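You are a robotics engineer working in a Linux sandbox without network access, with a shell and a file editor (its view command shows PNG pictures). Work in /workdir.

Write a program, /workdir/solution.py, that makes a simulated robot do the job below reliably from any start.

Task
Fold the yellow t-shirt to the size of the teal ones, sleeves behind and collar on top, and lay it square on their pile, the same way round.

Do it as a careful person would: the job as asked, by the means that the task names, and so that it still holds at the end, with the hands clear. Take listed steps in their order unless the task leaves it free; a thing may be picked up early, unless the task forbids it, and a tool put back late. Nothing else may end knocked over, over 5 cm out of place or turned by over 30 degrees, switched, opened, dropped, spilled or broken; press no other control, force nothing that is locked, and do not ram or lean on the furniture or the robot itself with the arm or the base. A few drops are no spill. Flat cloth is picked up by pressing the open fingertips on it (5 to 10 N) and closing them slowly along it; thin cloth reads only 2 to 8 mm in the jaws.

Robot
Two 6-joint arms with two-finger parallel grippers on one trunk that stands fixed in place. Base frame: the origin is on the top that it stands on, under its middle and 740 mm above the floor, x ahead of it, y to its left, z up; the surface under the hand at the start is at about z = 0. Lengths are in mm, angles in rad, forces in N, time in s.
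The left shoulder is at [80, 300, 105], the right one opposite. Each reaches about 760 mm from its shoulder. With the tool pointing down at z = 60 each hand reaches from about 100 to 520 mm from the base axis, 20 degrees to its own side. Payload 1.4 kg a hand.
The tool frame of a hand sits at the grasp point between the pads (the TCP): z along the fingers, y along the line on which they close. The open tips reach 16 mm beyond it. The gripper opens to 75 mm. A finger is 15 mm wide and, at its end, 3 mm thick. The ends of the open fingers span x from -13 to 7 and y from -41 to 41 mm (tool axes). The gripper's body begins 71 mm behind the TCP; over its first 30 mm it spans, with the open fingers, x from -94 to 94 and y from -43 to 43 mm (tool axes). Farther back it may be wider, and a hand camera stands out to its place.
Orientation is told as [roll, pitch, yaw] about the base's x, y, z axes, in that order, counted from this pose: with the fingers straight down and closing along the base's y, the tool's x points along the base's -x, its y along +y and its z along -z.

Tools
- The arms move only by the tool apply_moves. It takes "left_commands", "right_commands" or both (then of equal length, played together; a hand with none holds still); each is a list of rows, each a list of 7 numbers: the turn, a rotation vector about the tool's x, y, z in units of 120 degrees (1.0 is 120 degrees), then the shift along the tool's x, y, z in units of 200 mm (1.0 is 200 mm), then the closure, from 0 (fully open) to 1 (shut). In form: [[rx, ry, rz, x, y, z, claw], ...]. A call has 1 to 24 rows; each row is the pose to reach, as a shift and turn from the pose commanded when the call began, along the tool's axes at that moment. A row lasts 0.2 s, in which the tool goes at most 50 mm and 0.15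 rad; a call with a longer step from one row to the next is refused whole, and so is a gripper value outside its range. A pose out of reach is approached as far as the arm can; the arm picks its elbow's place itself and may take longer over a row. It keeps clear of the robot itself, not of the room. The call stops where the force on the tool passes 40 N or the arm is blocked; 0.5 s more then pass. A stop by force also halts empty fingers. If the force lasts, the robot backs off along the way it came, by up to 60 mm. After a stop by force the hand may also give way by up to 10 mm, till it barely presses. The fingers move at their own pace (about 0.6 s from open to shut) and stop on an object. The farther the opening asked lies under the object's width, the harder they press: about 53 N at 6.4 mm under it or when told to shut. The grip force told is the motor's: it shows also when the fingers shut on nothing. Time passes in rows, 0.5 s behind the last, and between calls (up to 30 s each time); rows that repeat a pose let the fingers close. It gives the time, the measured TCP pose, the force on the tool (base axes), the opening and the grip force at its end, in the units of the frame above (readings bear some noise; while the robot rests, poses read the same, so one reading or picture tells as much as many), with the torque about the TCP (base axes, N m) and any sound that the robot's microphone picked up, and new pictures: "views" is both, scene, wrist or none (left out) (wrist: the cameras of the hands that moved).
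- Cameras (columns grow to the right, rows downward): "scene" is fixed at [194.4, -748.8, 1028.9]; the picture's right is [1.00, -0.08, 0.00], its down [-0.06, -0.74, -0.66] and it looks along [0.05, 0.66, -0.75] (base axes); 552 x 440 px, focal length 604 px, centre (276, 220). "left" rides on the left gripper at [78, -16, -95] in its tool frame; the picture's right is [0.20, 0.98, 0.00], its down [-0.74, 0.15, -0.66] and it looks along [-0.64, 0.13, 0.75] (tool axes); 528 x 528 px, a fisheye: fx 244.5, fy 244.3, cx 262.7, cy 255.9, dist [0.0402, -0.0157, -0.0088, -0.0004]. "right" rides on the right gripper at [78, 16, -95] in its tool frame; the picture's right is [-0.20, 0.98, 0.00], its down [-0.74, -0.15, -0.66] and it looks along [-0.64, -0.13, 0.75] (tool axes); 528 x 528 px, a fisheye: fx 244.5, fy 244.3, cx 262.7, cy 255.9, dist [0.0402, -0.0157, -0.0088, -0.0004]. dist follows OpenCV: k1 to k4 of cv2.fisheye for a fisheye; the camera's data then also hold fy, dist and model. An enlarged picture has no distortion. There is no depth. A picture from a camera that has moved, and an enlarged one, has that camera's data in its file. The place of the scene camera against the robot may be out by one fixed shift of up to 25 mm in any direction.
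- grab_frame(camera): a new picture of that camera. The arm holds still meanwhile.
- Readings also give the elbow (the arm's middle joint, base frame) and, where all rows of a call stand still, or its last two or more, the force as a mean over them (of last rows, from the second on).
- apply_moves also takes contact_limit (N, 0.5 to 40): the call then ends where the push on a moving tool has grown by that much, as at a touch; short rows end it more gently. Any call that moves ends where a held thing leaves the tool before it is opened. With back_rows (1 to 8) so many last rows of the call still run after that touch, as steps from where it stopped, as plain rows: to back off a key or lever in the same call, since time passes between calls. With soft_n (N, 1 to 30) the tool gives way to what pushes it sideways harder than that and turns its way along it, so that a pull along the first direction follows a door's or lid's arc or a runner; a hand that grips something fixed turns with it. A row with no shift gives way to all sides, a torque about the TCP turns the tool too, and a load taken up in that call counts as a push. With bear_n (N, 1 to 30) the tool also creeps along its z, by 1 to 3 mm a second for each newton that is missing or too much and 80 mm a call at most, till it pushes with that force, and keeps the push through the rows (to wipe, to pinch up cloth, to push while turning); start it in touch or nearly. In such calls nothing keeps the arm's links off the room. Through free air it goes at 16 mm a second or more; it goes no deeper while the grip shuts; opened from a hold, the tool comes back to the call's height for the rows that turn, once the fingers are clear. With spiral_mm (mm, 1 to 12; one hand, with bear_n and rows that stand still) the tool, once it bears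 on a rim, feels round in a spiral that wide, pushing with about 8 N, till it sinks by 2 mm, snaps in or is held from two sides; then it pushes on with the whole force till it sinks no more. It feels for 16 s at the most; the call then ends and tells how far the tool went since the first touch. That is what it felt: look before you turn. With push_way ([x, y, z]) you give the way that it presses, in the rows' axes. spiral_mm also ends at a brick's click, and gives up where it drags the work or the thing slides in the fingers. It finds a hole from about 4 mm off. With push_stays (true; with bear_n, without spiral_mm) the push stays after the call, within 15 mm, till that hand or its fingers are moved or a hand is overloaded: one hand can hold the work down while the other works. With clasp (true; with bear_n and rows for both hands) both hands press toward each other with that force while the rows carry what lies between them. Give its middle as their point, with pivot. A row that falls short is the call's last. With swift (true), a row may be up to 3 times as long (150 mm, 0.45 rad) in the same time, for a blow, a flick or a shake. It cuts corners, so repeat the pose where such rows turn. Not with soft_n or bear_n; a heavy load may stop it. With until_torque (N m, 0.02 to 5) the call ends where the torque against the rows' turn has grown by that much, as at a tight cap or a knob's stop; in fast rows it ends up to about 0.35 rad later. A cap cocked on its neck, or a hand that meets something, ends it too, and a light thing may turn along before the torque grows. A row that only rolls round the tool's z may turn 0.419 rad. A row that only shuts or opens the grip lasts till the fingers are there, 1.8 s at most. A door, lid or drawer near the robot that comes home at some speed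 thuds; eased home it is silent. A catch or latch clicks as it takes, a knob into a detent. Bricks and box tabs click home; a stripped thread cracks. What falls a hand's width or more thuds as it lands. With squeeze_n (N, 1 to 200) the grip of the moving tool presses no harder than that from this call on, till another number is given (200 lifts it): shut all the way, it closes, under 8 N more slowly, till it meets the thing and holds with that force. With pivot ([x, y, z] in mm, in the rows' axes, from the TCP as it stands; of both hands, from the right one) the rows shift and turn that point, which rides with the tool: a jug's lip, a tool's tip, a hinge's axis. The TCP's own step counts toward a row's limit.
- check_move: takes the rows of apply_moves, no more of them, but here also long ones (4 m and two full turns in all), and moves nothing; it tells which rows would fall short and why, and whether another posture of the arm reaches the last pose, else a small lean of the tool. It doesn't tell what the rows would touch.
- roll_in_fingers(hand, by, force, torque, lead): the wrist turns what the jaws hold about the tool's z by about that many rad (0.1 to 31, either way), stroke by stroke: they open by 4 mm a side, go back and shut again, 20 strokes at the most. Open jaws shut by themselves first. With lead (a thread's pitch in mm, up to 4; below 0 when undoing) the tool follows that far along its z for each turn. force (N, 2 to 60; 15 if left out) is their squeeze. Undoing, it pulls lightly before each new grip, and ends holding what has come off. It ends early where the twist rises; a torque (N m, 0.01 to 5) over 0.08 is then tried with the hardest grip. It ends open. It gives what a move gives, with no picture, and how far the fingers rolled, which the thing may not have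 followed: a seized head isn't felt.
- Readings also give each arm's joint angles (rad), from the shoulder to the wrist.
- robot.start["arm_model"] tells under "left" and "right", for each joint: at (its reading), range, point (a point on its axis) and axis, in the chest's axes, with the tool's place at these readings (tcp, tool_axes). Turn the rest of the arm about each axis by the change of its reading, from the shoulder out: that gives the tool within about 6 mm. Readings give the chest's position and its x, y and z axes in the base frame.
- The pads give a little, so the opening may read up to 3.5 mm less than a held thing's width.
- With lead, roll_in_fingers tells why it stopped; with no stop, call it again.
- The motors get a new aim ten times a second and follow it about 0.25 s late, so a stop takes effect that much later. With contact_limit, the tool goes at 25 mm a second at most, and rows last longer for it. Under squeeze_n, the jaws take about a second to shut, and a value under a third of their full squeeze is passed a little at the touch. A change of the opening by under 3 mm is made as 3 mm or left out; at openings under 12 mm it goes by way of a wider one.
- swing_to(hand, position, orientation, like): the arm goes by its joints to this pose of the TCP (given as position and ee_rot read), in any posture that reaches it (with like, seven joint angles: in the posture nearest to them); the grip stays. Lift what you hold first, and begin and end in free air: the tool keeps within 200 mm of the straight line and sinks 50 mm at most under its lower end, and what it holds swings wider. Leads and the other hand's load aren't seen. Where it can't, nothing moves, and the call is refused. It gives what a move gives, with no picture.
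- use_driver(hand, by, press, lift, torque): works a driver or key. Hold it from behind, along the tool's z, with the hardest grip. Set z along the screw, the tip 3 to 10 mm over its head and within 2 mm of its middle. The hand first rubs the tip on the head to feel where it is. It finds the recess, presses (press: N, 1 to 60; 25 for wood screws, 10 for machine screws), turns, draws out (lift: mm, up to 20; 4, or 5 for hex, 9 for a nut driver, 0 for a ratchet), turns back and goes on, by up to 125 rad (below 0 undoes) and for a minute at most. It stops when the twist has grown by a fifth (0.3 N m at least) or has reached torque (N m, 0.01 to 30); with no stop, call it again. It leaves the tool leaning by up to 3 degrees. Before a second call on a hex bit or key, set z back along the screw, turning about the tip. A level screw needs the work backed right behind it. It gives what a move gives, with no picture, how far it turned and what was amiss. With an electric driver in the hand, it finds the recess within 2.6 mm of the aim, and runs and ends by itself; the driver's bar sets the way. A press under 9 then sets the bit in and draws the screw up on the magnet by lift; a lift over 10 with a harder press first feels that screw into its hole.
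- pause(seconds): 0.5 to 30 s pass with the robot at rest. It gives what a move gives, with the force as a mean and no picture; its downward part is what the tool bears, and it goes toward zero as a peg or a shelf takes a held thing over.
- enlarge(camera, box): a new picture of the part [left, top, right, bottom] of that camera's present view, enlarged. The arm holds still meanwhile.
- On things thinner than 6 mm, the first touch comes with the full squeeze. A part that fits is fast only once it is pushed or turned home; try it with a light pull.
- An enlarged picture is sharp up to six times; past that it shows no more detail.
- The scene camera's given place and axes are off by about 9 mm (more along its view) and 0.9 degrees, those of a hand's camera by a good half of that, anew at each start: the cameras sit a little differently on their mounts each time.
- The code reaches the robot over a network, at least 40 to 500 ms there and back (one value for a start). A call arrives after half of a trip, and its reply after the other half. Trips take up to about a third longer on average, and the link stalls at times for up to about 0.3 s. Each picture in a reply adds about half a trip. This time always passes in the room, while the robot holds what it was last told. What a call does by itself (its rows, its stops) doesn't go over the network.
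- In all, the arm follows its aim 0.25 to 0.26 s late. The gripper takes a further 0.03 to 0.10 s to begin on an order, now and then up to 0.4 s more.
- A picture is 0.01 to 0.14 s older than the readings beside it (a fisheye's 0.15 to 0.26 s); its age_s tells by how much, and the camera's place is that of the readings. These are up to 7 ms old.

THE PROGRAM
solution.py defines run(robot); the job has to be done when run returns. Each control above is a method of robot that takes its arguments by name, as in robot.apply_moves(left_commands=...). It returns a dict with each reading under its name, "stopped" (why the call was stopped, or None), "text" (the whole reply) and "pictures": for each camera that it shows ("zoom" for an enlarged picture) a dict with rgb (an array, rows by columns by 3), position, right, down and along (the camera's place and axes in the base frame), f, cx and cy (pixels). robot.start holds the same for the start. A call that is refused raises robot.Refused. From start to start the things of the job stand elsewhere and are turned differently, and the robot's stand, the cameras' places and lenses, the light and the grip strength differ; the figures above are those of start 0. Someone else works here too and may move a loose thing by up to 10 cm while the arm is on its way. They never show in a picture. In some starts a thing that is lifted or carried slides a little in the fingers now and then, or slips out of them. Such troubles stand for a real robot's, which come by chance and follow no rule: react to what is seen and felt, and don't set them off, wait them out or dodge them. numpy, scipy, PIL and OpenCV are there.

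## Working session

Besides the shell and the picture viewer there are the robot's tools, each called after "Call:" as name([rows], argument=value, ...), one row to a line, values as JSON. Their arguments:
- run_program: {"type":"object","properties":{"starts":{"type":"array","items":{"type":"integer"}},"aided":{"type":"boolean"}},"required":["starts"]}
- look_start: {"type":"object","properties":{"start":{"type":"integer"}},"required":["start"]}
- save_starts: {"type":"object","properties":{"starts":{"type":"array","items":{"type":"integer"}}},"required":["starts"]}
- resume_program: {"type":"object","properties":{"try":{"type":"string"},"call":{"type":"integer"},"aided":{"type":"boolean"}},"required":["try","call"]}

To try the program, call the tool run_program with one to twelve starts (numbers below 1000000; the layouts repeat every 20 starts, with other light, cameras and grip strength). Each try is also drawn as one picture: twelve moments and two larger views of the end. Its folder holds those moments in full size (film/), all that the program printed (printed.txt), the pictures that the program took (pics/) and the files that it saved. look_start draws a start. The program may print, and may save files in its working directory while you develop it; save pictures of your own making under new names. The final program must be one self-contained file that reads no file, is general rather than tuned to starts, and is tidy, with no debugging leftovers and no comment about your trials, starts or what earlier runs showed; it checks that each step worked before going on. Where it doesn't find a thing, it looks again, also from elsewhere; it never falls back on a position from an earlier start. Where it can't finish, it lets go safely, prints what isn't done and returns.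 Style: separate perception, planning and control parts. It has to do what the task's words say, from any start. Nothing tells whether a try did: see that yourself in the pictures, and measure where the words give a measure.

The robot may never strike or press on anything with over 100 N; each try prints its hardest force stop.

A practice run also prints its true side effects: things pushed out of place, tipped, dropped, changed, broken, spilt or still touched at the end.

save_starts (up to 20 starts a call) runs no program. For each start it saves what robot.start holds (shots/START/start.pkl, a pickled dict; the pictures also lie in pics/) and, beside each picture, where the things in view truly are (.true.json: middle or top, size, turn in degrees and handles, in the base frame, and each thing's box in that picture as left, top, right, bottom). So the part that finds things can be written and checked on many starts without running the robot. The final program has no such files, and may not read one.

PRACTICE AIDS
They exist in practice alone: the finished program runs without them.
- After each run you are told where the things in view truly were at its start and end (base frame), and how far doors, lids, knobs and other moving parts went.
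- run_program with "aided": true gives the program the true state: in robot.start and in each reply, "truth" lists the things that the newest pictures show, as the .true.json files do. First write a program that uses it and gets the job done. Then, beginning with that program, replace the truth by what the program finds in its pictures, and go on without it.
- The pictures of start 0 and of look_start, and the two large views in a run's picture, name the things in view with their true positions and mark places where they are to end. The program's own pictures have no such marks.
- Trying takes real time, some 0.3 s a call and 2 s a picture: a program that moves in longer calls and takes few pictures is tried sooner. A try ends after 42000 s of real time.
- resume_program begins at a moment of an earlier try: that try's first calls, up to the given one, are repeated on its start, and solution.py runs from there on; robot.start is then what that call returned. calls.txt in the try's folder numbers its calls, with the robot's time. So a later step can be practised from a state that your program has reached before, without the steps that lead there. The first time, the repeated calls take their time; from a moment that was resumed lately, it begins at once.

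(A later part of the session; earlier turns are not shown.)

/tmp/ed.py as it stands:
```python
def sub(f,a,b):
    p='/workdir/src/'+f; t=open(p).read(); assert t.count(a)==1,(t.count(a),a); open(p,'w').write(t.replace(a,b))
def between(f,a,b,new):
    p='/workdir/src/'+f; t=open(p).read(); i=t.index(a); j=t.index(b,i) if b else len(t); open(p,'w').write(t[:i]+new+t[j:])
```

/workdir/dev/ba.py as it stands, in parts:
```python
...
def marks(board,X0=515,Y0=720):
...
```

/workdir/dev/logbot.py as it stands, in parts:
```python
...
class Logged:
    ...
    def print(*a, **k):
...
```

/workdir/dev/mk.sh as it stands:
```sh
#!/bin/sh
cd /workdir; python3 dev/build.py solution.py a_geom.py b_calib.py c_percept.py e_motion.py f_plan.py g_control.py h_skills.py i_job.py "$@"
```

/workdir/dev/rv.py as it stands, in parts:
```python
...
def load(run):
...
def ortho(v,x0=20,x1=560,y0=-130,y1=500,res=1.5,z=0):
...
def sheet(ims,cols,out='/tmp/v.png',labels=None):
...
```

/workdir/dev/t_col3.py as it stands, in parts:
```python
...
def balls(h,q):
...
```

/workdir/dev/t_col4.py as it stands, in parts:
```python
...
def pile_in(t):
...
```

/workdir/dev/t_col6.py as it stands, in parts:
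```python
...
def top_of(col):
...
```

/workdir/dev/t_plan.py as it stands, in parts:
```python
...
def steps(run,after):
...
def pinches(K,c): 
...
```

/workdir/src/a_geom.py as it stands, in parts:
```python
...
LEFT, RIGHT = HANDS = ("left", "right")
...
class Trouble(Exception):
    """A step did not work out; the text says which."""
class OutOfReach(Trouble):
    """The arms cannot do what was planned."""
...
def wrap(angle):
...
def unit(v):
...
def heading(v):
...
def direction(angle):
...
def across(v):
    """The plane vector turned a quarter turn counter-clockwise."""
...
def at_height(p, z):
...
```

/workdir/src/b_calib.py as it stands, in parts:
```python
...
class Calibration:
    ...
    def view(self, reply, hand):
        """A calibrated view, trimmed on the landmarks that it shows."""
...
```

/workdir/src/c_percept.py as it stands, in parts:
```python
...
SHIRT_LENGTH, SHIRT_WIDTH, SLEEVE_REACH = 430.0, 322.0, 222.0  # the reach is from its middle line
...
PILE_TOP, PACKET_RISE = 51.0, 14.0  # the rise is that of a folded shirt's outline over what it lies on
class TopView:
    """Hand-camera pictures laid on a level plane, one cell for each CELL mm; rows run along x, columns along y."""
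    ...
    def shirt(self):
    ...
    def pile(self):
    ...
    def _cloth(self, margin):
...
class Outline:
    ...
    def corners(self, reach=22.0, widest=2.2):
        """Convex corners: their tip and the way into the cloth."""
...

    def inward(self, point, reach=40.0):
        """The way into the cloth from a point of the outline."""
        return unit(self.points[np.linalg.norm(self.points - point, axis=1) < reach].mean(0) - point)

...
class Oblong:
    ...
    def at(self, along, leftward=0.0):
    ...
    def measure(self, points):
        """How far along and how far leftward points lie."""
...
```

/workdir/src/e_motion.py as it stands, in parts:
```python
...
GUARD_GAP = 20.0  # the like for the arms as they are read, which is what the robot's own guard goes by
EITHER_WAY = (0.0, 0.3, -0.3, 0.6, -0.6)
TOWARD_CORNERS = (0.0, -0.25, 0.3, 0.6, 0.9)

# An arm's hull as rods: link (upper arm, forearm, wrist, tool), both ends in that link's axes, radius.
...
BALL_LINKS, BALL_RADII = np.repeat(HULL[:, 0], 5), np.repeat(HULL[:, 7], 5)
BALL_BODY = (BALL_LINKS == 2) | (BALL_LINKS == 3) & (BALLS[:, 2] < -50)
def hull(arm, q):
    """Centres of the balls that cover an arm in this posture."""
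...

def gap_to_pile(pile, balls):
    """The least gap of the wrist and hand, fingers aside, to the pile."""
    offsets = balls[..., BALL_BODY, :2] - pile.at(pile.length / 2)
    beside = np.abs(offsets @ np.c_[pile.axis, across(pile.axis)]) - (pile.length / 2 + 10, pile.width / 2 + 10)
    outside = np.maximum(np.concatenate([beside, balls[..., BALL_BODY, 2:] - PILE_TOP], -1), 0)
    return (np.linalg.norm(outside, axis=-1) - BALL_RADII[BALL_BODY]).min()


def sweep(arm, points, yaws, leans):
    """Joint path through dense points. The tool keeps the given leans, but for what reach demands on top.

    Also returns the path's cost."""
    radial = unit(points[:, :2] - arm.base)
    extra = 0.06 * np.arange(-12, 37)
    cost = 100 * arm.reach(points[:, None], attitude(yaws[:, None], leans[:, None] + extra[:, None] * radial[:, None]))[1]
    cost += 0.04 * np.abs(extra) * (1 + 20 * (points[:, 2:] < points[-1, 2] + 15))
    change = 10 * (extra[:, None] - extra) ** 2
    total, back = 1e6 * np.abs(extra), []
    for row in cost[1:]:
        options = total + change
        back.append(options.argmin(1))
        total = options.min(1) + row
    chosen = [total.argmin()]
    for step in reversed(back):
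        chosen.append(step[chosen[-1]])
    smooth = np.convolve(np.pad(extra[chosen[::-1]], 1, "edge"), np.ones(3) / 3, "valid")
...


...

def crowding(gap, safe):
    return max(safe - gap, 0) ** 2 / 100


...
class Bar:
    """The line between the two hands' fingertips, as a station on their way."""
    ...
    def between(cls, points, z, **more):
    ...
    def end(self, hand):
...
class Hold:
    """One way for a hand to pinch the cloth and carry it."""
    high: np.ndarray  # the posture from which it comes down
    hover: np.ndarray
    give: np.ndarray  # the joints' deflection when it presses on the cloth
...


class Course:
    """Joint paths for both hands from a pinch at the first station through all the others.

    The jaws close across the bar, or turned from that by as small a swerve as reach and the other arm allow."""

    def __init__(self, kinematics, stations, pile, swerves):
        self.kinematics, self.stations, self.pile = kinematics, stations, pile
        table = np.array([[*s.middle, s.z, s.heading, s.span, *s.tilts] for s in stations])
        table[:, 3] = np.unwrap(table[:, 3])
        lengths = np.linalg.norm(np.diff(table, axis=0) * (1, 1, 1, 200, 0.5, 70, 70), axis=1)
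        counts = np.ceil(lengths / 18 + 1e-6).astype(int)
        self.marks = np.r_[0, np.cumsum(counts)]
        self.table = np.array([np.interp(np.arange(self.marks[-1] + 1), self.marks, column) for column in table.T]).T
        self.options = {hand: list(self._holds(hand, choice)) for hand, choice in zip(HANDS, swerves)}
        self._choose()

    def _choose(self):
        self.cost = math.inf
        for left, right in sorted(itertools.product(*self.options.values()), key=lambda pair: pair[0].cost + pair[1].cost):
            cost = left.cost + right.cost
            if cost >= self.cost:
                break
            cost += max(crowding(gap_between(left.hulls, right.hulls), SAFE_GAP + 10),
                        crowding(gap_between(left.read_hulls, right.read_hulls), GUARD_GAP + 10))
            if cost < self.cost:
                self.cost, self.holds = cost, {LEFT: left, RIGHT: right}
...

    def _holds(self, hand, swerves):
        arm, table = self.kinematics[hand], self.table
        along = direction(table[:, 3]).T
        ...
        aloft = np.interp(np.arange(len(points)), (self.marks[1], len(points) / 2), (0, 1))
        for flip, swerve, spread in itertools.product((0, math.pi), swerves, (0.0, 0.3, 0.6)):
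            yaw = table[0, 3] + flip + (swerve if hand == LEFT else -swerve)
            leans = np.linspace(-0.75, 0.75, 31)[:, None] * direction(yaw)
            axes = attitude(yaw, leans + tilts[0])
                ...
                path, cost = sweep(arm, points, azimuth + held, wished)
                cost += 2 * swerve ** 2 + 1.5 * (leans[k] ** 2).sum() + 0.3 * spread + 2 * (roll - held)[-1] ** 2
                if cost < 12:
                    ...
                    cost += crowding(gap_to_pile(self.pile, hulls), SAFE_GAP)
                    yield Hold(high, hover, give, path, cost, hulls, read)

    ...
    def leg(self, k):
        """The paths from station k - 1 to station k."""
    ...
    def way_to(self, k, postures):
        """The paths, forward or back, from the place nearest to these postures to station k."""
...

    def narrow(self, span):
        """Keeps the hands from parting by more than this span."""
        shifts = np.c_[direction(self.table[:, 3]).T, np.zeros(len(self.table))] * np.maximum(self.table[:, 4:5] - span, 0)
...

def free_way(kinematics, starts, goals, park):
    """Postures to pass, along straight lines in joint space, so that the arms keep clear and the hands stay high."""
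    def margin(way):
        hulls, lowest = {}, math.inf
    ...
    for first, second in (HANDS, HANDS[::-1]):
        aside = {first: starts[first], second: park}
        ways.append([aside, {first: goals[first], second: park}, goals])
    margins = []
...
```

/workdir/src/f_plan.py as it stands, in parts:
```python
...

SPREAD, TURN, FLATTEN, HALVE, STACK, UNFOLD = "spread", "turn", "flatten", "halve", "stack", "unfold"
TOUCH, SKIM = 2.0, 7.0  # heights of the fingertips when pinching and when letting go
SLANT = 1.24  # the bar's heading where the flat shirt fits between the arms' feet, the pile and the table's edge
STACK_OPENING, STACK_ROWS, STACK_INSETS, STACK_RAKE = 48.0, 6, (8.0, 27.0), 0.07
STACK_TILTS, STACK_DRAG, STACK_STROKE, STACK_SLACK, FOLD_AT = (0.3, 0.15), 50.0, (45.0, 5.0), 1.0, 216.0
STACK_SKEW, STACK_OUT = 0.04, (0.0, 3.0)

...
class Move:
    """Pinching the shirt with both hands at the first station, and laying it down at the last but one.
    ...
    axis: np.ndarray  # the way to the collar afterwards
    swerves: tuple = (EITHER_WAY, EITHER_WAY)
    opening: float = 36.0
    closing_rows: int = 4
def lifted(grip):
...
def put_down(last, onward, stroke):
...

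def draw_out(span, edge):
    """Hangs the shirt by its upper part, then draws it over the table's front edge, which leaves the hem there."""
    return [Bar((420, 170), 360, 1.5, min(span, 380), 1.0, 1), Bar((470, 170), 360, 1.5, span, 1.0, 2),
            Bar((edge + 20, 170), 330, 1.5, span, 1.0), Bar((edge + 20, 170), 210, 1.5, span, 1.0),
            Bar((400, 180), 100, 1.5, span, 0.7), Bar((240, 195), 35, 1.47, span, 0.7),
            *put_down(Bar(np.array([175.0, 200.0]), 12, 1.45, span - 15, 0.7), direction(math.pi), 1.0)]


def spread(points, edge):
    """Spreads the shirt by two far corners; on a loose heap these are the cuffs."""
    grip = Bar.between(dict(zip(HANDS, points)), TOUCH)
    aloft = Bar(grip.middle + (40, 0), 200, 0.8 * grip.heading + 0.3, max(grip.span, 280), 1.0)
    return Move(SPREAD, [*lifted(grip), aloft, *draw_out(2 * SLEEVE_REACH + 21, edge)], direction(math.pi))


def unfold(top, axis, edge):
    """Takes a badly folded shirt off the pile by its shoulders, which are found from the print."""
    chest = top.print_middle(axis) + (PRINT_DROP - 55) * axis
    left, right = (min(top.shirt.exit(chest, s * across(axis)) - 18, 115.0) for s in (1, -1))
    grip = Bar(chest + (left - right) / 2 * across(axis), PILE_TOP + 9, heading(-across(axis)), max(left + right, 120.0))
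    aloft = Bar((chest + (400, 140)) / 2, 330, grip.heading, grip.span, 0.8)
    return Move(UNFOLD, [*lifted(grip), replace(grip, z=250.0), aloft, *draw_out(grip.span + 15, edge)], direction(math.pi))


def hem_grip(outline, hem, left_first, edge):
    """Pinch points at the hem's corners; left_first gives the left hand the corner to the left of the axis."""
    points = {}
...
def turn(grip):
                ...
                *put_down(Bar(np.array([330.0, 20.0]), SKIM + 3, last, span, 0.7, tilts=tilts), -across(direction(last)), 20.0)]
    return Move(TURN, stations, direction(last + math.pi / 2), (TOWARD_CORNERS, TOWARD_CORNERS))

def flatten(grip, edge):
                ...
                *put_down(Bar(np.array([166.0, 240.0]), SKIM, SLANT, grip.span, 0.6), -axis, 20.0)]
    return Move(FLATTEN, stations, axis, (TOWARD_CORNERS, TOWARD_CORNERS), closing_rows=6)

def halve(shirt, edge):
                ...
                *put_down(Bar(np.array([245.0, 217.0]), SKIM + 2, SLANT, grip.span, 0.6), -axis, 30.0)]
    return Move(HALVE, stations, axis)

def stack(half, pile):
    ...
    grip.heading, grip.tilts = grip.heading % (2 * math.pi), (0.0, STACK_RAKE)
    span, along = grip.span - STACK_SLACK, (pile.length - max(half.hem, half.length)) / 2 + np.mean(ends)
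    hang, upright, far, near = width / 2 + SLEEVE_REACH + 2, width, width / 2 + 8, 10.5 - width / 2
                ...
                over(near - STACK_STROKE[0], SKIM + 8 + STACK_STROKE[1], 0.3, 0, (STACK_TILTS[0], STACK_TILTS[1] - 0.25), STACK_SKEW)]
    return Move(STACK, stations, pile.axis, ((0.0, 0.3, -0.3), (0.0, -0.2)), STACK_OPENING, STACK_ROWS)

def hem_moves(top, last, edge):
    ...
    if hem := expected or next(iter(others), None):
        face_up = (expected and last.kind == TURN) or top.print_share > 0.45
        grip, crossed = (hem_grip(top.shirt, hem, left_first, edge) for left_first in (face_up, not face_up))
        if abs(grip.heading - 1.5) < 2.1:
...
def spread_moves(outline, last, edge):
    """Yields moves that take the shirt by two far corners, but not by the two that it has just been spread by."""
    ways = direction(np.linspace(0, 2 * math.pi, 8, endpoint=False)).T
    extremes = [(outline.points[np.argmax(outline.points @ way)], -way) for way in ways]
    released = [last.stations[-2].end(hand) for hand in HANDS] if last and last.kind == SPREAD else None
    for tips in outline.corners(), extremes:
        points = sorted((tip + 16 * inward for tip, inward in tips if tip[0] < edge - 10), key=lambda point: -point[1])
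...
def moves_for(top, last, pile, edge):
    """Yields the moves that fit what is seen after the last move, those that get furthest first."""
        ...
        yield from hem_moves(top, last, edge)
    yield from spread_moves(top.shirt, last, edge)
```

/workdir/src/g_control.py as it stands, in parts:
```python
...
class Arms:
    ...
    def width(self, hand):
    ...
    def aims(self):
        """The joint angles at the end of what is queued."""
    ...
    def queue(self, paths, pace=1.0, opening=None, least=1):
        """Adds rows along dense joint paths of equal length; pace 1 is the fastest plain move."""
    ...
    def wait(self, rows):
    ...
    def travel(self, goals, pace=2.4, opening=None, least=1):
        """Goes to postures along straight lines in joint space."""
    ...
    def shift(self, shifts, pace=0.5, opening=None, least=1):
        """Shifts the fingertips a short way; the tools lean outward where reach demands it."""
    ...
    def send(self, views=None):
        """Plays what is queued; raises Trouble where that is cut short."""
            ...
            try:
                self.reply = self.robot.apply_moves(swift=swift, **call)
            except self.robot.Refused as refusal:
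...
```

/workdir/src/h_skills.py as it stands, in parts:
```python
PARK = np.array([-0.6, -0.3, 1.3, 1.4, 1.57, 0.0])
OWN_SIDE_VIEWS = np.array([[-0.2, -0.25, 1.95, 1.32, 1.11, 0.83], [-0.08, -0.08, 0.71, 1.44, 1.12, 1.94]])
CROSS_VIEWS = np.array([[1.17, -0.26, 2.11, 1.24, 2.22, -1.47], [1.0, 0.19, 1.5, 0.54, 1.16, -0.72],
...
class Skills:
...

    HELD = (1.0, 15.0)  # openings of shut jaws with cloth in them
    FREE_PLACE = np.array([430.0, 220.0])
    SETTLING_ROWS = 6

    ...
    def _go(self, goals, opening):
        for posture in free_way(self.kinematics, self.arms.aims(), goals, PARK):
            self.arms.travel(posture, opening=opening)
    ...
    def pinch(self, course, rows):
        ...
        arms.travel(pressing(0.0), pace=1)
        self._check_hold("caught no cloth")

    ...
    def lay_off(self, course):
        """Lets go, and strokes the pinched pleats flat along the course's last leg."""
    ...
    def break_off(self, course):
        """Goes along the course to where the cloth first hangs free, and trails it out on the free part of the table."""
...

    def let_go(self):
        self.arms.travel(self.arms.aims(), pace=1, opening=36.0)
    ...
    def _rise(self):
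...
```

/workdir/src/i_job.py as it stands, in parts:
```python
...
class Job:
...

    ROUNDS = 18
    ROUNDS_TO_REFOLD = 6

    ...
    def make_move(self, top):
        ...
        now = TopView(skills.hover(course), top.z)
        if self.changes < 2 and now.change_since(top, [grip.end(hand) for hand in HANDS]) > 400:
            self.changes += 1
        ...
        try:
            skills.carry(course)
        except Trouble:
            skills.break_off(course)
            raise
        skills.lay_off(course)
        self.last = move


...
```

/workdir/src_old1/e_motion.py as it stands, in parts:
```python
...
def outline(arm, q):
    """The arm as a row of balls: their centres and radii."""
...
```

View /tmp/v.png

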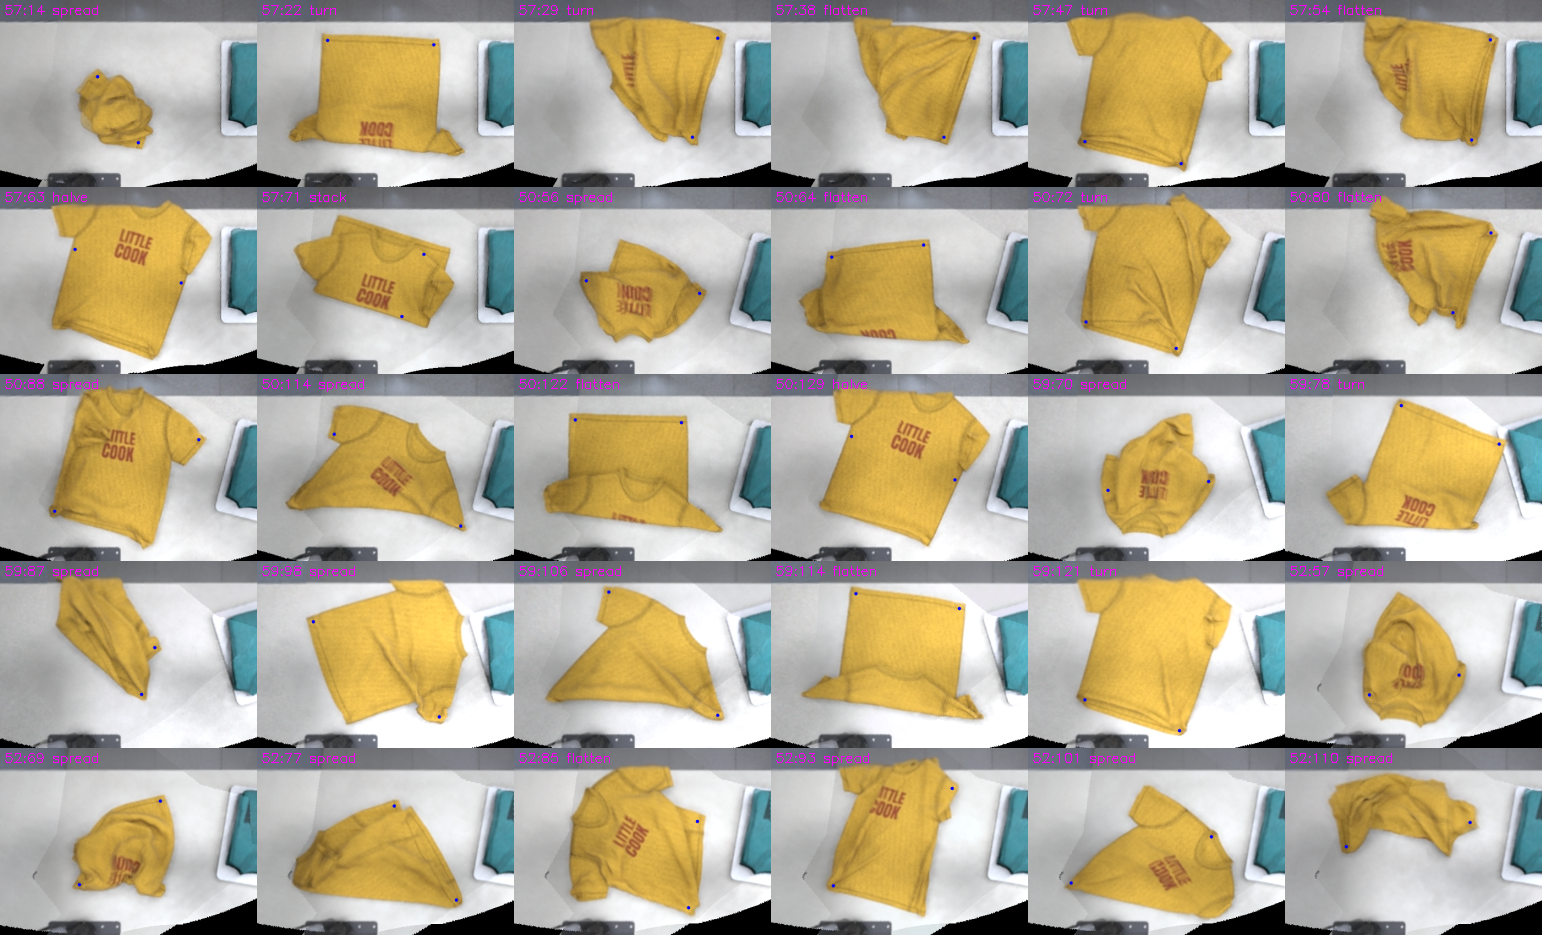

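```bash
cd /workdir/dev; cat > t_x.py <<'E'
from rv import *
R,K,C=load('014_start59'); print(sorted(R)); ims=[];L=[]
for k in (13,61,64,70,78,87,106,121):
    k=max(j for j in R if j<=k)
    ims.append(ortho(C.view(R[k],RIGHT),x0=130,x1=510,y0=-380,y1=0,res=1,z=50)); L.append(k)
sheet(ims,4,labels=L)
E
python3 t_x.py
```

```text
[0, 1, 2, 3, 4, 5, 6, 7, 8, 9, 10, 13, 14, 17, 22, 25, 29, 32, 38, 41, 46, 47, 54, 61, 64, 70, 73, 78, 81, 86, 87, 92, 98, 101, 106, 109, 114, 117, 121, 124, 129]
```

View /tmp/v.png

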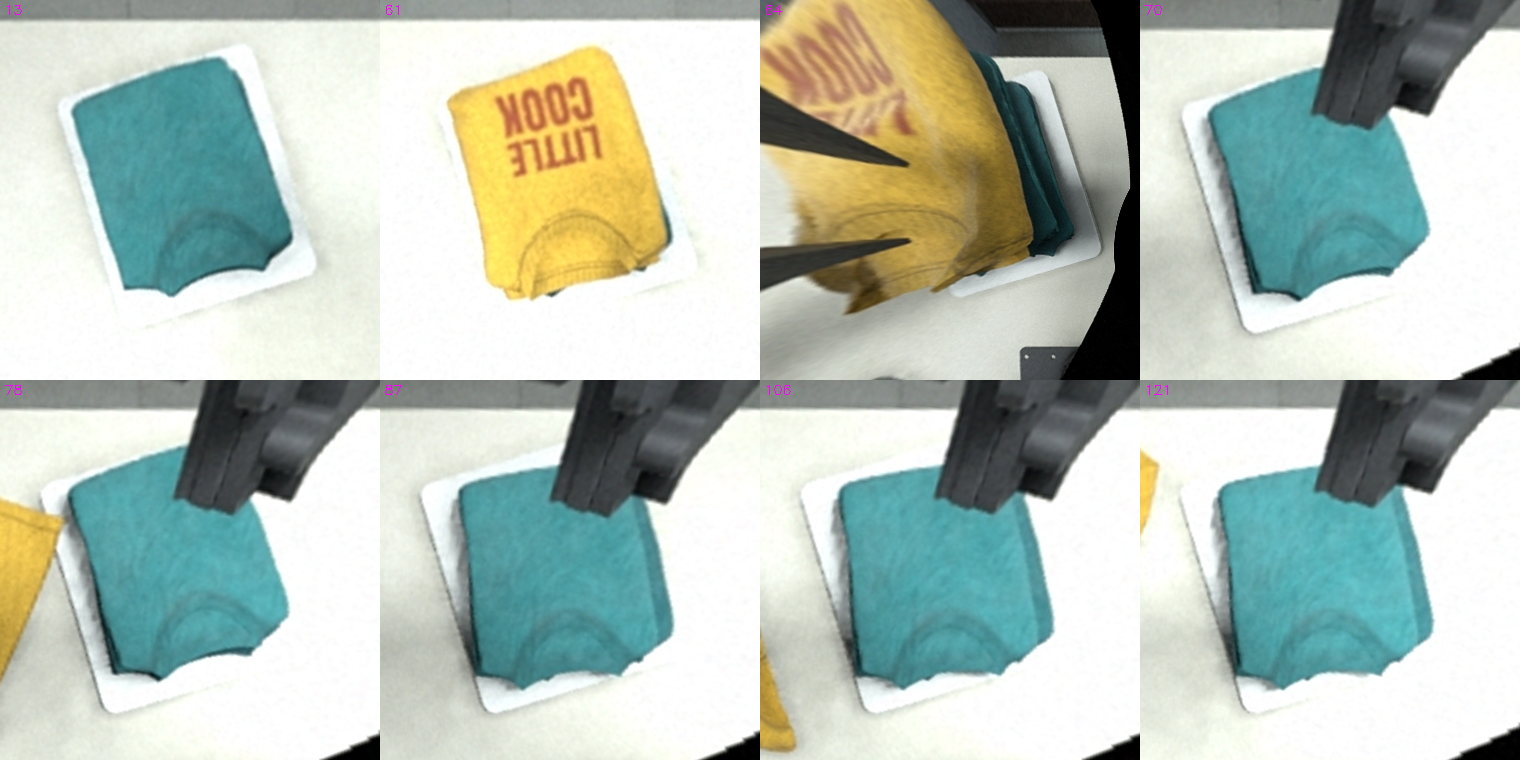

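```bash
cd /workdir/dev; awk '/# overview 78/,/# overview 87/' ../runs/014_start59/log.txt | sed -E 's/ real [0-9]+\/[0-9]+//; s/apply_moves //' | cut -c1-210 | head -16; grep -h "# step" ../runs/01[34]_start*/log.txt | awk '{print $3, int($5)}' | sort | uniq -c | awk '{printf "%s:%s×%s  ", $2,$3,$1}'; cat > t_x.py <<'E'
from t_plan import *
for K,top,mv,c,k,last,fails,dt in steps('014_start59',['spread']):
    if k!=78: continue
    print(k,mv.kind,c.cost,pinches(K,c)); H=c.holds[RIGHT]
    print(np.round([gap_to_pile(c.pile,h) for h in H.hulls]), gap_to_pile(c.pile,hull(K[RIGHT],H.path[0]+H.give)))
    b=hull(K[RIGHT],H.path[0]); o=c.pile.measure(b[:,:2])-(c.pile.length/2,0); d=np.linalg.norm(np.maximum(np.c_[np.abs(o)-(c.pile.length/2,c.pile.width/2),b[:,2]-51],0),axis=1)-BALL_RADII
    print([(i//5,i%5,round(d[i]),b[i].round()) for i in np.argsort(d)[:5]])
E
python3 t_x.py
```

```text
   # overview 78 area 106403 print 0.87
79 rows 7 t=266.9 | l [482.9, 217.6, 154.7] F[3.3, -0.1, 3.4] w36.3 g0.0 | r [380.8, -55.8, 153.0] F[3.3, 4.6, 3.7] w36.0 g0.0   
   # at l tip [483. 213. 137.] err [0. 2. 0.] w 36.3 r tip [379. -54. 141.] err [1. 1. 3.] w 36.0
80 check_move rows 20 t=None   every row is in reach
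   # step turn cost 0.7 gap 62/66 l [483. 211.] swerve 0.00 r [378. -55.] swerve -0.30
81 rows 8 t=269.2 | l [481.1, 217.5, 65.5] F[-1.5, 0.4, -0.3] w36.3 g0.0 | r [376.0, -58.1, 66.3] F[0.1, 1.6, 1.0] w36.0 g0.1   
   # at l tip [483. 213.  46.] err [-0.  2. -1.] w 36.3 r tip [377. -56.  52.] err [-1. -1.  5.] w 36.0
82 rows 16 t=273.5 | l [481.3, 217.5, 21.8] F[-5.4, 0.4, 4.6] w3.6 g17.8 | r [377.2, -56.5, 26.3] F[-3.0, -1.1, 8.0] w1.1 g35.6   
   # at l tip [483. 212.   3.] err [ 4. -7. 22.] w 3.6 r tip [379. -54.  12.] err [ 3.  1. 27.] w 1.1
83 rows 18 t=277.8 | l [458.0, 326.4, 451.3] F[5.2, 1.4, 8.9] w3.4 g15.9 | r [258.1, 124.8, 451.4] F[2.3, 2.4, 3.0] w0.6 g32.3   
   # at l tip [469. 327. 446.] err [ 0.  0. -4.] w 3.4 r tip [254. 142. 446.] err [ 3. -1. -4.] w 0.6
84 rows 18 t=282.1 | l [380.4, 312.3, 40.9] F[-3.7, -0.8, -1.8] w3.3 g16.3 | r [171.7, 123.4, 45.4] F[0.8, 0.1, 1.3] w0.6 g32.1   
   # at l tip [389. 310.  31.] err [2. 0. 1.] w 3.3 r tip [175. 130.  34.] err [2. 1. 4.] w 0.6
   # print Looking again, as the right hand lost the cloth
85 rows 7 t=284.4 | l [402.4, 310.7, 161.5] F[-3.7, -0.5, -3.9] w36.3 g0.1 | r [196.4, 120.0, 160.5] F[-2.2, -3.3, -4.2] w35.6 g0.1   
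   # at l tip [411. 310. 149.] err [-1. -0. -0.] w 36.3 r tip [197. 129. 147.] err [-0. -1. -3.] w 35.6
flatten:0×5  flatten:1×15  flatten:2×10  flatten:3×5  flatten:4×2  halve:0×31  spread:0×18  spread:1×4  spread:2×18  spread:3×2  spread:4×2  spread:7×1  stack:1×17  stack:2×6  stack:3×2  stack:4×1  stack:5×2  stack:6×1  stack:8×1  turn:0×10  turn:1×4  turn:2×4  turn:3×1  turn:4×1  unfold:1×11  78 turn 0.7845148734727042 swerve [ 0.  -0.3] lean [0.2 0. ]
[158. 113.  68.  23.  66. 112. 158. 201. 241. 272. 301. 334. 371. 392. 366. 337. 312. 274. 237. 202. 165. 124.  88.  56.  31.  23.] 1.3855537448518476
[(np.int64(11), np.int64(2), -4, array([405., -77.,  40.])), (np.int64(11), np.int64(3), -1, array([405., -74.,  21.])), (np.int64(11), np.int64(4), 3, array([404., -70.,   2.])), (np.int64(11), np.int64(1), 4, array([406., -81.,  59.])), (np.int64(8), np.int64(0), 20, array([392., -54.,  -2.]))]
```

```bash
cd /workdir/dev; python3 - <<'E'
import re,glob,numpy as np,collections
D=collections.defaultdict(list)
for d in sorted(glob.glob('/workdir/runs/01[34]_start*')):
    t=open(d+'/log.txt').read()
    for n,m in enumerate(re.finditer(r'# step (\w+)((?:(?!# overview|# final).)*)',t,re.S)):
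        k=0
        for a in list(re.finditer(r'# at l tip \[(.*?)\] err \[(.*?)\] w (\S+) r tip \[(.*?)\] err \[(.*?)\] w (\S+)',m.group(2)))[2:]:
            l,el,r,er=(np.array(list(map(float,a.group(i).split()))) for i in (1,2,4,5))
            if not 1<float(a.group(3))<15: break
            D[m.group(1)+('0' if n==0 else ''),k].append((round(np.linalg.norm(l-r)),round(np.linalg.norm(l-el-r+er)-np.linalg.norm(l-r)))); k+=1
for k,v in D.items():
    v=np.array(v); print(k,'span',np.percentile(v[:,0],[0,50,100]),'short',np.percentile(v[:,1],[0,25,50,75,100]), v.tolist() if k in(('spread',0),('spread',1)) else '')
E
```

```text
('spread0', 0) span [376. 379. 383.] short [-2.  0.  1.  2.  5.] 
('spread0', 1) span [436.  457.5 461. ] short [ 4.    6.75  7.    8.   28.  ] 
('spread0', 2) span [434. 448. 451.] short [-1.  1.  2.  3. 16.] 
('flatten', 0) span [238. 290. 297.] short [-1.  2.  6.  7. 13.] 
('flatten', 1) span [234. 288. 292.] short [-2.  1.  2.  3.  8.] 
('halve', 0) span [297. 307. 310.] short [-1.  0.  1.  2.  4.] 
('halve', 1) span [293. 303. 309.] short [-3. -1.  0.  1.  4.] 
('stack', 0) span [158. 173. 183.] short [ 2.  7.  9. 10. 14.] 
('stack', 1) span [155. 168. 180.] short [ 4.   11.   12.5  15.75 18.  ] 
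('stack', 2) span [157. 172. 182.] short [ 2.  8. 10. 12. 16.] 
('stack', 3) span [162. 175. 192.] short [ 1.   5.   5.5  8.  12. ] 
('turn', 0) span [234. 284. 289.] short [1. 3. 5. 7. 8.] 
('turn', 1) span [237. 286. 290.] short [-3.  1.  1.  2.  7.] 
('unfold', 0) span [143. 154. 163.] short [ 2.  7.  8. 10. 14.] 
('unfold', 1) span [142. 154. 164.] short [ 2.  6.  7. 10. 14.] 
('unfold', 2) span [132. 144. 154.] short [-1.  1.  2.  4.  5.] 
('spread', 0) span [328. 376. 382.] short [-2.  1.  4. 23. 52.] [[377, 2], [345, 35], [375, 4], [382, -2], [381, -1], [376, 4], [328, 52], [379, 2], [373, 8], [381, -1], [379, 0], [377, 3], [338, 42], [330, 50], [358, 23], [380, 0], [362, 17], [361, 20], [355, 24], [379, 1], [378, 2]]
('spread', 1) span [279. 420. 462.] short [-3. 12. 21. 45. 91.] [[443, 21], [374, 91], [420, 45], [462, 3], [453, 12], [429, 36], [313, 27], [449, 16], [419, 46], [446, 19], [279, 1], [449, 15], [326, 24], [318, 26], [283, -3], [447, 18], [394, 71], [391, 74], [386, 79], [458, 7], [458, 7]]
('spread', 2) span [189.  428.5 450. ] short [-2.    4.75 14.5  27.5  34.  ] 
```

```bash
cd /workdir/dev; cat > /tmp/e.py <<'E'
exec(open('/tmp/ed.py').read())
# ---- course
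sub('e_motion.py','''EITHER_WAY = (0.0, 0.3, -0.3, 0.6, -0.6)
TOWARD_CORNERS = (0.0, -0.25, 0.3, 0.6, 0.9)
''','''PARK = np.array([-0.6, -0.3, 1.3, 1.4, 1.57, 0.0])
''')
sub('h_skills.py','PARK = np.array([-0.6, -0.3, 1.3, 1.4, 1.57, 0.0])\n','')
sub('e_motion.py','''    """One way for a hand to pinch the cloth and carry it."""
''','''    """One way for a hand to pinch the cloth and carry it."""
    swerve: float
''')
between('e_motion.py','''    The jaws close across the bar, or turned''','''    def _choose(self):''','''    The jaws close across the bar, or turned from that by as small a swerve as reach and the other arm allow.
    A hand that is given no swerves to choose from stays parked."""

    def __init__(self, kinematics, stations, pile, swerves):
        self.kinematics, self.stations, self.pile = kinematics, stations, pile
        self.hands = list(swerves)
        table = np.array([[*s.middle, s.z, s.heading, s.span, *s.tilts] for s in stations])
        table[:, 3] = np.unwrap(table[:, 3])
        lengths = np.linalg.norm(np.diff(table, axis=0) * (1, 1, 1, 200, 0.5, 70, 70), axis=1)
        counts = np.ceil(lengths / 18 + 1e-6).astype(int)
        self.marks = np.r_[0, np.cumsum(counts)]
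        self.table = np.array([np.interp(np.arange(self.marks[-1] + 1), self.marks, column) for column in table.T]).T
        self.options = {hand: list(self._holds(hand, swerves[hand])) if hand in swerves else [self._parked(hand)]
                        for hand in HANDS}
        self._choose()

    def narrowed(self, span):
        """The course with the same pinch, on which the hands part by no more than this span."""
        stations = [*self.stations[:2], *(replace(station, span=min(station.span, span)) for station in self.stations[2:])]
        return Course(self.kinematics, stations, self.pile, {hand: [self.holds[hand].swerve] for hand in self.hands})

''')
sub('e_motion.py','''    def _holds(self, hand, swerves):
''','''    def _parked(self, hand):
        hulls = hull(self.kinematics[hand], PARK)
        return Hold(0.0, PARK, PARK, np.zeros(6), np.tile(PARK, (len(self.table), 1)), 0.0, hulls, hulls)

    def _holds(self, hand, swerves):
''')
sub('e_motion.py','''        for flip, swerve, spread in itertools.product((0, math.pi), swerves, (0.0, 0.3, 0.6)):
            yaw = table[0, 3] + flip + (swerve if hand == LEFT else -swerve)
''','''        for swerve, spread in itertools.product(swerves, (0.0, 0.3, 0.6)):
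            yaw = table[0, 3] + (swerve if hand == LEFT else -swerve)
''')
sub('e_motion.py','cost += 2 * swerve ** 2 +','cost += wrap(2 * swerve) ** 2 / 2 +')
sub('e_motion.py','yield Hold(high, hover','yield Hold(swerve, high, hover')
between('e_motion.py','''
    def narrow(self, span):''','''

def free_way(''','')
sub('e_motion.py','def free_way(kinematics, starts, goals, park):','def free_way(kinematics, starts, goals):')
sub('e_motion.py','''        aside = {first: starts[first], second: park}
        ways.append([aside, {first: goals[first], second: park}, goals])''','''        ways.append([{first: starts[first], second: PARK}, {first: goals[first], second: PARK}, goals])''')
sub('h_skills.py','self.arms.aims(), goals, PARK)','self.arms.aims(), goals)')
sub('e_motion.py','''def crowding(gap, safe):''','''def either_face(*swerves):
    """These swerves, and the same with the hand turned half round."""
    return [flip + swerve for flip in (0, math.pi) for swerve in swerves]


def crowding(gap, safe):''')
# ---- plan
sub('f_plan.py','''SPREAD, TURN, FLATTEN, HALVE, STACK, UNFOLD = "spread", "turn", "flatten", "halve", "stack", "unfold"''','''DRAG, SPREAD, TURN, FLATTEN, HALVE, STACK, UNFOLD = "drag", "spread", "turn", "flatten", "halve", "stack", "unfold"
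EITHER_WAY = dict.fromkeys(HANDS, either_face(0.0, 0.3, -0.3, 0.6, -0.6))
TOWARD_CORNERS = dict.fromkeys(HANDS, either_face(0.0, -0.25, 0.3, 0.6, 0.9))''')
sub('f_plan.py','''    swerves: tuple = (EITHER_WAY, EITHER_WAY)
''','''    swerves: dict  # for each hand that takes part
''')
between('f_plan.py','def draw_out(','def spread(','''def draw_out(span, edge):
    """Hangs the shirt by its upper part and stretches it bit by bit.

    Then draws it over the table's front edge, which leaves the hem there."""
    steps = (420, 330), (420, 378), (445, 423), (470, span)
    return [*(Bar((x, 170), 360, 1.5, min(span, step), 1.0, 2) for x, step in steps),
            Bar((edge + 20, 170), 330, 1.5, span, 1.0), Bar((edge + 20, 170), 210, 1.5, span, 1.0),
            Bar((400, 180), 100, 1.5, span, 0.7), Bar((240, 195), 35, 1.47, span, 0.7),
            *put_down(Bar(np.array([175.0, 200.0]), 12, 1.45, span - 15, 0.7), direction(math.pi), 1.0)]


def trail_out(bar, leftward):
    """Lowers the hanging shirt on the free part of the table, clear of the front edge."""
    return [replace(bar, middle=np.array([x, leftward]), z=z, pace=0.8, rest=0) for x, z in ((400, bar.z), (400, 160), (250, 30))]


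def drag(point, hand):
    """Brings the shirt into the reach of both hands with one of them."""
    grip = Bar(point, TOUCH, heading(point - (60, 300 if hand == LEFT else -300)), 0.0)
    *way, last = trail_out(Bar(point, 300, 0.0 if hand == LEFT else 1.0, 0.0), 160.0)
    stations = [*lifted(grip), replace(grip, middle=(point + way[0].middle) / 2, z=250, rest=1), *way,
                *put_down(last, direction(math.pi), 1.0)]
    return Move(DRAG, stations, direction(math.pi), {hand: EITHER_WAY[hand]})


''')
sub('f_plan.py','*draw_out(2 * SLEEVE_REACH + 21, edge)], direction(math.pi))','*draw_out(2 * SLEEVE_REACH + 21, edge)], direction(math.pi), EITHER_WAY)')
sub('f_plan.py','''    return Move(UNFOLD, [*lifted(grip), replace(grip, z=250.0), aloft, *draw_out(grip.span + 15, edge)], direction(math.pi))''','''    stations = [*lifted(grip), replace(grip, z=250.0), aloft, *draw_out(grip.span + 15, edge)]
    return Move(UNFOLD, stations, direction(math.pi), EITHER_WAY)''')
sub('f_plan.py','direction(last + math.pi / 2), (TOWARD_CORNERS, TOWARD_CORNERS))','direction(last + math.pi / 2), TOWARD_CORNERS)')
sub('f_plan.py','axis, (TOWARD_CORNERS, TOWARD_CORNERS), closing_rows=6','axis, TOWARD_CORNERS, closing_rows=6')
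sub('f_plan.py','return Move(HALVE, stations, axis)','return Move(HALVE, stations, axis, EITHER_WAY)')
sub('f_plan.py','''    return Move(STACK, stations, pile.axis, ((0.0, 0.3, -0.3), (0.0, -0.2)), STACK_OPENING, STACK_ROWS)''','''    swerves = {LEFT: either_face(0.0, 0.3, -0.3), RIGHT: either_face(0.0, -0.2)}
    return Move(STACK, stations, pile.axis, swerves, STACK_OPENING, STACK_ROWS)''')
sub('f_plan.py','(8.0, 27.0), 0.07','(8.0, 28.0), 0.07')
sub('f_plan.py','STACK_SKEW, STACK_OUT = 0.04, (0.0, 3.0)','STACK_SKEW, STACK_OUT = 0.07, (0.0, 7.0)')
sub('f_plan.py','/ 2 + np.mean(ends)','/ 2 + np.mean(ends) + 7')
sub('f_plan.py','''        face_up = (expected and last.kind == TURN) or top.print_share > 0.45
''','''        face_up = (last and last.kind == TURN and hem.axis @ last.axis > 0.8) or top.print_share > 0.45
''')
sub('f_plan.py','''    ways = direction(np.linspace(0, 2 * math.pi, 8, endpoint=False)).T
    extremes = [(outline.points[np.argmax(outline.points @ way)], -way) for way in ways]
''','')
sub('f_plan.py','for tips in outline.corners(), extremes:','for tips in outline.corners(), outline.extremes():')
sub('c_percept.py','''    def inward(self''','''    def extremes(self):
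        """The points that lie furthest in eight directions, each with the way back."""
        ways = direction(np.linspace(0, 2 * math.pi, 8, endpoint=False)).T
        return [(self.points[np.argmax(self.points @ way)], -way) for way in ways]

    def inward(self''')
sub('f_plan.py','''    yield from spread_moves(top.shirt, last, edge)
''','''    yield from spread_moves(top.shirt, last, edge)
    for tip, inward in sorted(top.shirt.extremes(), key=lambda extreme: extreme[0][0]):
        yield from (drag(tip + 20 * inward, hand) for hand in HANDS if tip[0] < edge)
''')
# ---- skills
between('h_skills.py','''        self._check_hold("caught no cloth")''','''    def let_go(self):''','''        self._check_hold(course, "caught no cloth")

    def _check_hold(self, course, fault):
        for hand in course.hands:
            if not self.HELD[0] < self.arms.width(hand) < self.HELD[1]:
                raise Trouble(f"the {hand} hand {fault}")

    def carry(self, course):
        """Follows the course and lays the cloth down. Checks at each rest that it is held, and not too taut."""
        arms, last = self.arms, len(course.stations) - 1
        try:
            for k in range(1, last):
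                station = course.stations[k]
                arms.queue(course.leg(k), station.pace)
                if station.rest:
                    arms.wait(station.rest)
                    arms.send()
                    self._check_hold(course, "lost the cloth")
                    span = math.dist(*map(arms.tip, HANDS))
                    if span < station.span - self.TAUT and k < last - 1:
                        course = course.narrowed(span)
        except Trouble:
            self._break_off(course)
            raise
        arms.travel(arms.aims(), pace=1, opening=28.0)
        arms.wait(1)
        arms.queue(course.leg(last), course.stations[last].pace)
        self._rise()

    def _break_off(self, course):
        """Goes along the course to where the cloth first hangs free, and from there puts it on the table."""
        arms = self.arms
        hanging = next(k for k, station in enumerate(course.stations) if station.rest)
        with suppress(Trouble):
            arms.queue(course.way_to(hanging, arms.aims()), 0.8)
            arms.send()
        station = course.stations[hanging]
        for goal in trail_out(replace(station, span=min(station.span, 280.0)), 190.0):
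            with suppress(Trouble):
                arms.shift({hand: at_height(goal.end(hand), goal.z) - arms.tip(hand) for hand in course.hands}, goal.pace)
                arms.send()

''')
sub('h_skills.py','''    HELD = (1.0, 15.0)  # openings of shut jaws with cloth in them
    FREE_PLACE = np.array([430.0, 220.0])
''','''    HELD = (1.2, 15.0)  # openings of shut jaws with cloth in them
    TAUT = 24.0  # the cloth is too taut where it keeps the hands so much closer than they are told to be
''')
sub('i_job.py','''        try:
            skills.carry(course)
        except Trouble:
            skills.break_off(course)
            raise
        skills.lay_off(course)
''','''        skills.carry(course)
''')
sub('i_job.py','''[grip.end(hand) for hand in HANDS]''','''[grip.end(hand) for hand in course.hands]''')
sub('e_motion.py','''        self.hands = list(swerves)
''','''        self.hands = list(swerves)
        pinches = np.array([at_height(stations[0].end(hand), stations[0].z) for hand in swerves])
        if distance_to_pile(pile, pinches[pinches[:, 2] < PILE_TOP]).min(initial=math.inf) < FINGER_ROOM:
            raise OutOfReach("the fingers would come down on the pile")
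''')
between('e_motion.py','def gap_to_pile(','def sweep(','''def distance_to_pile(pile, points):
    offsets = points[..., :2] - pile.at(pile.length / 2)
    beside = np.abs(offsets @ np.c_[pile.axis, across(pile.axis)]) - (pile.length / 2 + 10, pile.width / 2 + 10)
    return np.linalg.norm(np.maximum(np.concatenate([beside, points[..., 2:] - PILE_TOP], -1), 0), axis=-1)


def gap_to_pile(pile, balls):
    """The least gap of the wrist and hand, fingers aside, to the pile."""
    return (distance_to_pile(pile, balls[..., BALL_BODY, :]) - BALL_RADII[BALL_BODY]).min()


''')
sub('e_motion.py','PARK = np','FINGER_ROOM = 42.0  # from a pinch on the table to the pile\nPARK = np')
sub('i_job.py','''    ROUNDS = 18
    ROUNDS_TO_REFOLD = 6''','''    ROUNDS = 22
    ROUNDS_TO_REFOLD = 9''')
E
python3 /tmp/e.py; cat > t_x.py <<'E'
from t_plan import *
# pinch distances to the pile in past runs; drag feasibility; narrowing
out=[]
for d in sorted(glob.glob('/workdir/runs/01[34]_start*')):
    t=open(d+'/log.txt').read(); pile=pile_in(t)
    for m in re.finditer(r'# step (\w+).*? l \[(.*?)\].*? r \[(.*?)\]',t):
        P=np.array([list(map(float,m.group(i).split()))+[0] for i in (2,3)]); out.append((round(distance_to_pile(pile,P).min()),m.group(1),d[-2:]))
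print(sorted(o for o in out if o[1]!='unfold')[:12])
R,K,C=load('014_start55'); t=open('/workdir/runs/014_start55/log.txt').read(); pile=pile_in(t); k=int(re.findall(r'# overview (\d+)',t)[-1])
top=TopView([C.view(R[k],h) for h in HANDS],0.,strict=True); n=0; t0=time.time()
for mv in moves_for(top,None,pile,510):
    try: c=Course(K,mv.stations,pile,mv.swerves); print(mv.kind,c.hands,c.cost,mv.stations[0],n,time.time()-t0); break
    except OutOfReach: n+=1
for x in range(100,520,80): print(x,end=': '); [print(''.join(h[0] if (lambda mv:(lambda f:f())(lambda:[1 for _ in [0] if not suppress(OutOfReach).__enter__()] ))(0) and 0 else '' for h in HANDS),end='') for y in []]; print(end='')
print()
def ok(mv):
    try: return Course(K,mv.stations,pile,mv.swerves).cost
    except OutOfReach: return None
for x in range(130,520,90): print(x,[''.join(h[0] for h in HANDS if ok(drag(np.array([x,y],float),h)) is not None) for y in range(650,-100,-100)])
mv=spread([np.array([300.,330]),np.array([300.,80])],510); c=Course(K,mv.stations,pile,mv.swerves)
for s in (420,330,260,200,160):
    t0=time.time()
    try: d=c.narrowed(s); print(s,round(d.cost,1),round(time.time()-t0,2),[np.abs(d.paths[h][d.marks[3]]-c.paths[h][c.marks[3]]).max().round(2) for h in HANDS])
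    except OutOfReach: print(s,'no')
E
python3 t_x.py
```

```text
[(16, 'turn', '59'), (36, 'flatten', '41'), (49, 'flatten', '58'), (50, 'flatten', '57'), (55, 'flatten', '37'), (55, 'turn', '57'), (57, 'flatten', '57'), (58, 'flatten', '39'), (62, 'flatten', '56'), (69, 'flatten', '48'), (70, 'flatten', '43'), (70, 'spread', '50')]
drag ['left'] 0.024048000000000003 Bar(middle=array([306.  , 373.16]), z=2.0, heading=np.float64(0.2890693743641842), span=0.0, pace=0.8, rest=0, tilts=(0.0, 0.0)) 10 10.58368706703186
100: 180: 260: 340: 420: 500: 
130 ['l', 'l', 'l', 'l', 'l', 'lr', 'lr', 'lr']
220 ['l', 'l', 'l', 'l', 'lr', 'lr', 'lr', '']
310 ['l', 'l', 'l', 'l', 'lr', 'lr', 'lr', 'lr']
400 ['l', 'l', 'l', 'l', 'l', 'lr', 'lr', 'lr']
490 ['l', 'l', 'l', 'l', 'l', 'lr', 'lr', 'lr']
420 0.1 0.22 [np.float64(0.0), np.float64(0.09)]
330 0.1 0.22 [np.float64(0.0), np.float64(0.09)]
260 0.1 0.27 [np.float64(0.09), np.float64(0.16)]
200 0.5 0.37 [np.float64(0.38), np.float64(0.27)]
160 0.5 0.24 [np.float64(0.38), np.float64(0.23)]
```

```bash
cd /workdir/dev; sed -i 's/FINGER_ROOM = 42.0/FINGER_ROOM = 28.0/' ../src/e_motion.py; python3 t_col5.py 010 011 013 014; cat > t_col7.py <<'E'
from t_col6 import *
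def furrows(T):
    r=cv2.GaussianBlur(T.colour[...,0],(0,0),1.0)
    return (1-r/(cv2.morphologyEx(r,cv2.MORPH_CLOSE,cv2.getStructuringElement(cv2.MORPH_ELLIPSE,(9,9)))+1e-3))*T._cloth(5)
def collar(T,p):
    d=np.minimum(furrows(T),0.06); a=np.linspace(-1.3,1.3,27)
    arc=np.outer(-62*np.cos(a),p.axis)+np.outer(57*np.sin(a),across(p.axis)); nrm=unit(arc)
    G=np.array(list(itertools.product(np.arange(-45,30,2.),np.arange(-50,51,2.)))); c=p.at(p.length)+G@np.array([p.axis,across(p.axis)])
    f=lambda pts:map_coordinates(d,np.moveaxis((pts-T.CORNER)/T.CELL,-1,0),order=1)
    s=(f(c[:,None]+arc)-f(c[:,None]+arc+7*nrm)).mean(1); k=s.argmax()
    return G[k],s[k],c[k]+arc
if __name__=='__main__':
  for n,col,p in F:
    T=top_of(col)
    if T.shirt is None: continue
    g,s,arc=collar(T,p); d=furrows(T)
    c=((p.at(p.length/2)-T.CORNER)/1.5).astype(int); im=np.clip(T.colour*190,0,255).astype(np.uint8).copy()
    for q in arc[::2]: im[tuple(((q-T.CORNER)/1.5).round().astype(int))]=(0,0,255)
    ims.append(im[c[0]-88:c[0]+88,c[1]-76:c[1]+76][::-1,::-1]); L.append(f'{n} {g[0]:.0f},{g[1]:.0f} {s*1000:.0f}')
  sheet(ims,10,labels=L)
E
python3 t_col7.py
```

```text
50 [ 293.53 -190.64  603.58]
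```

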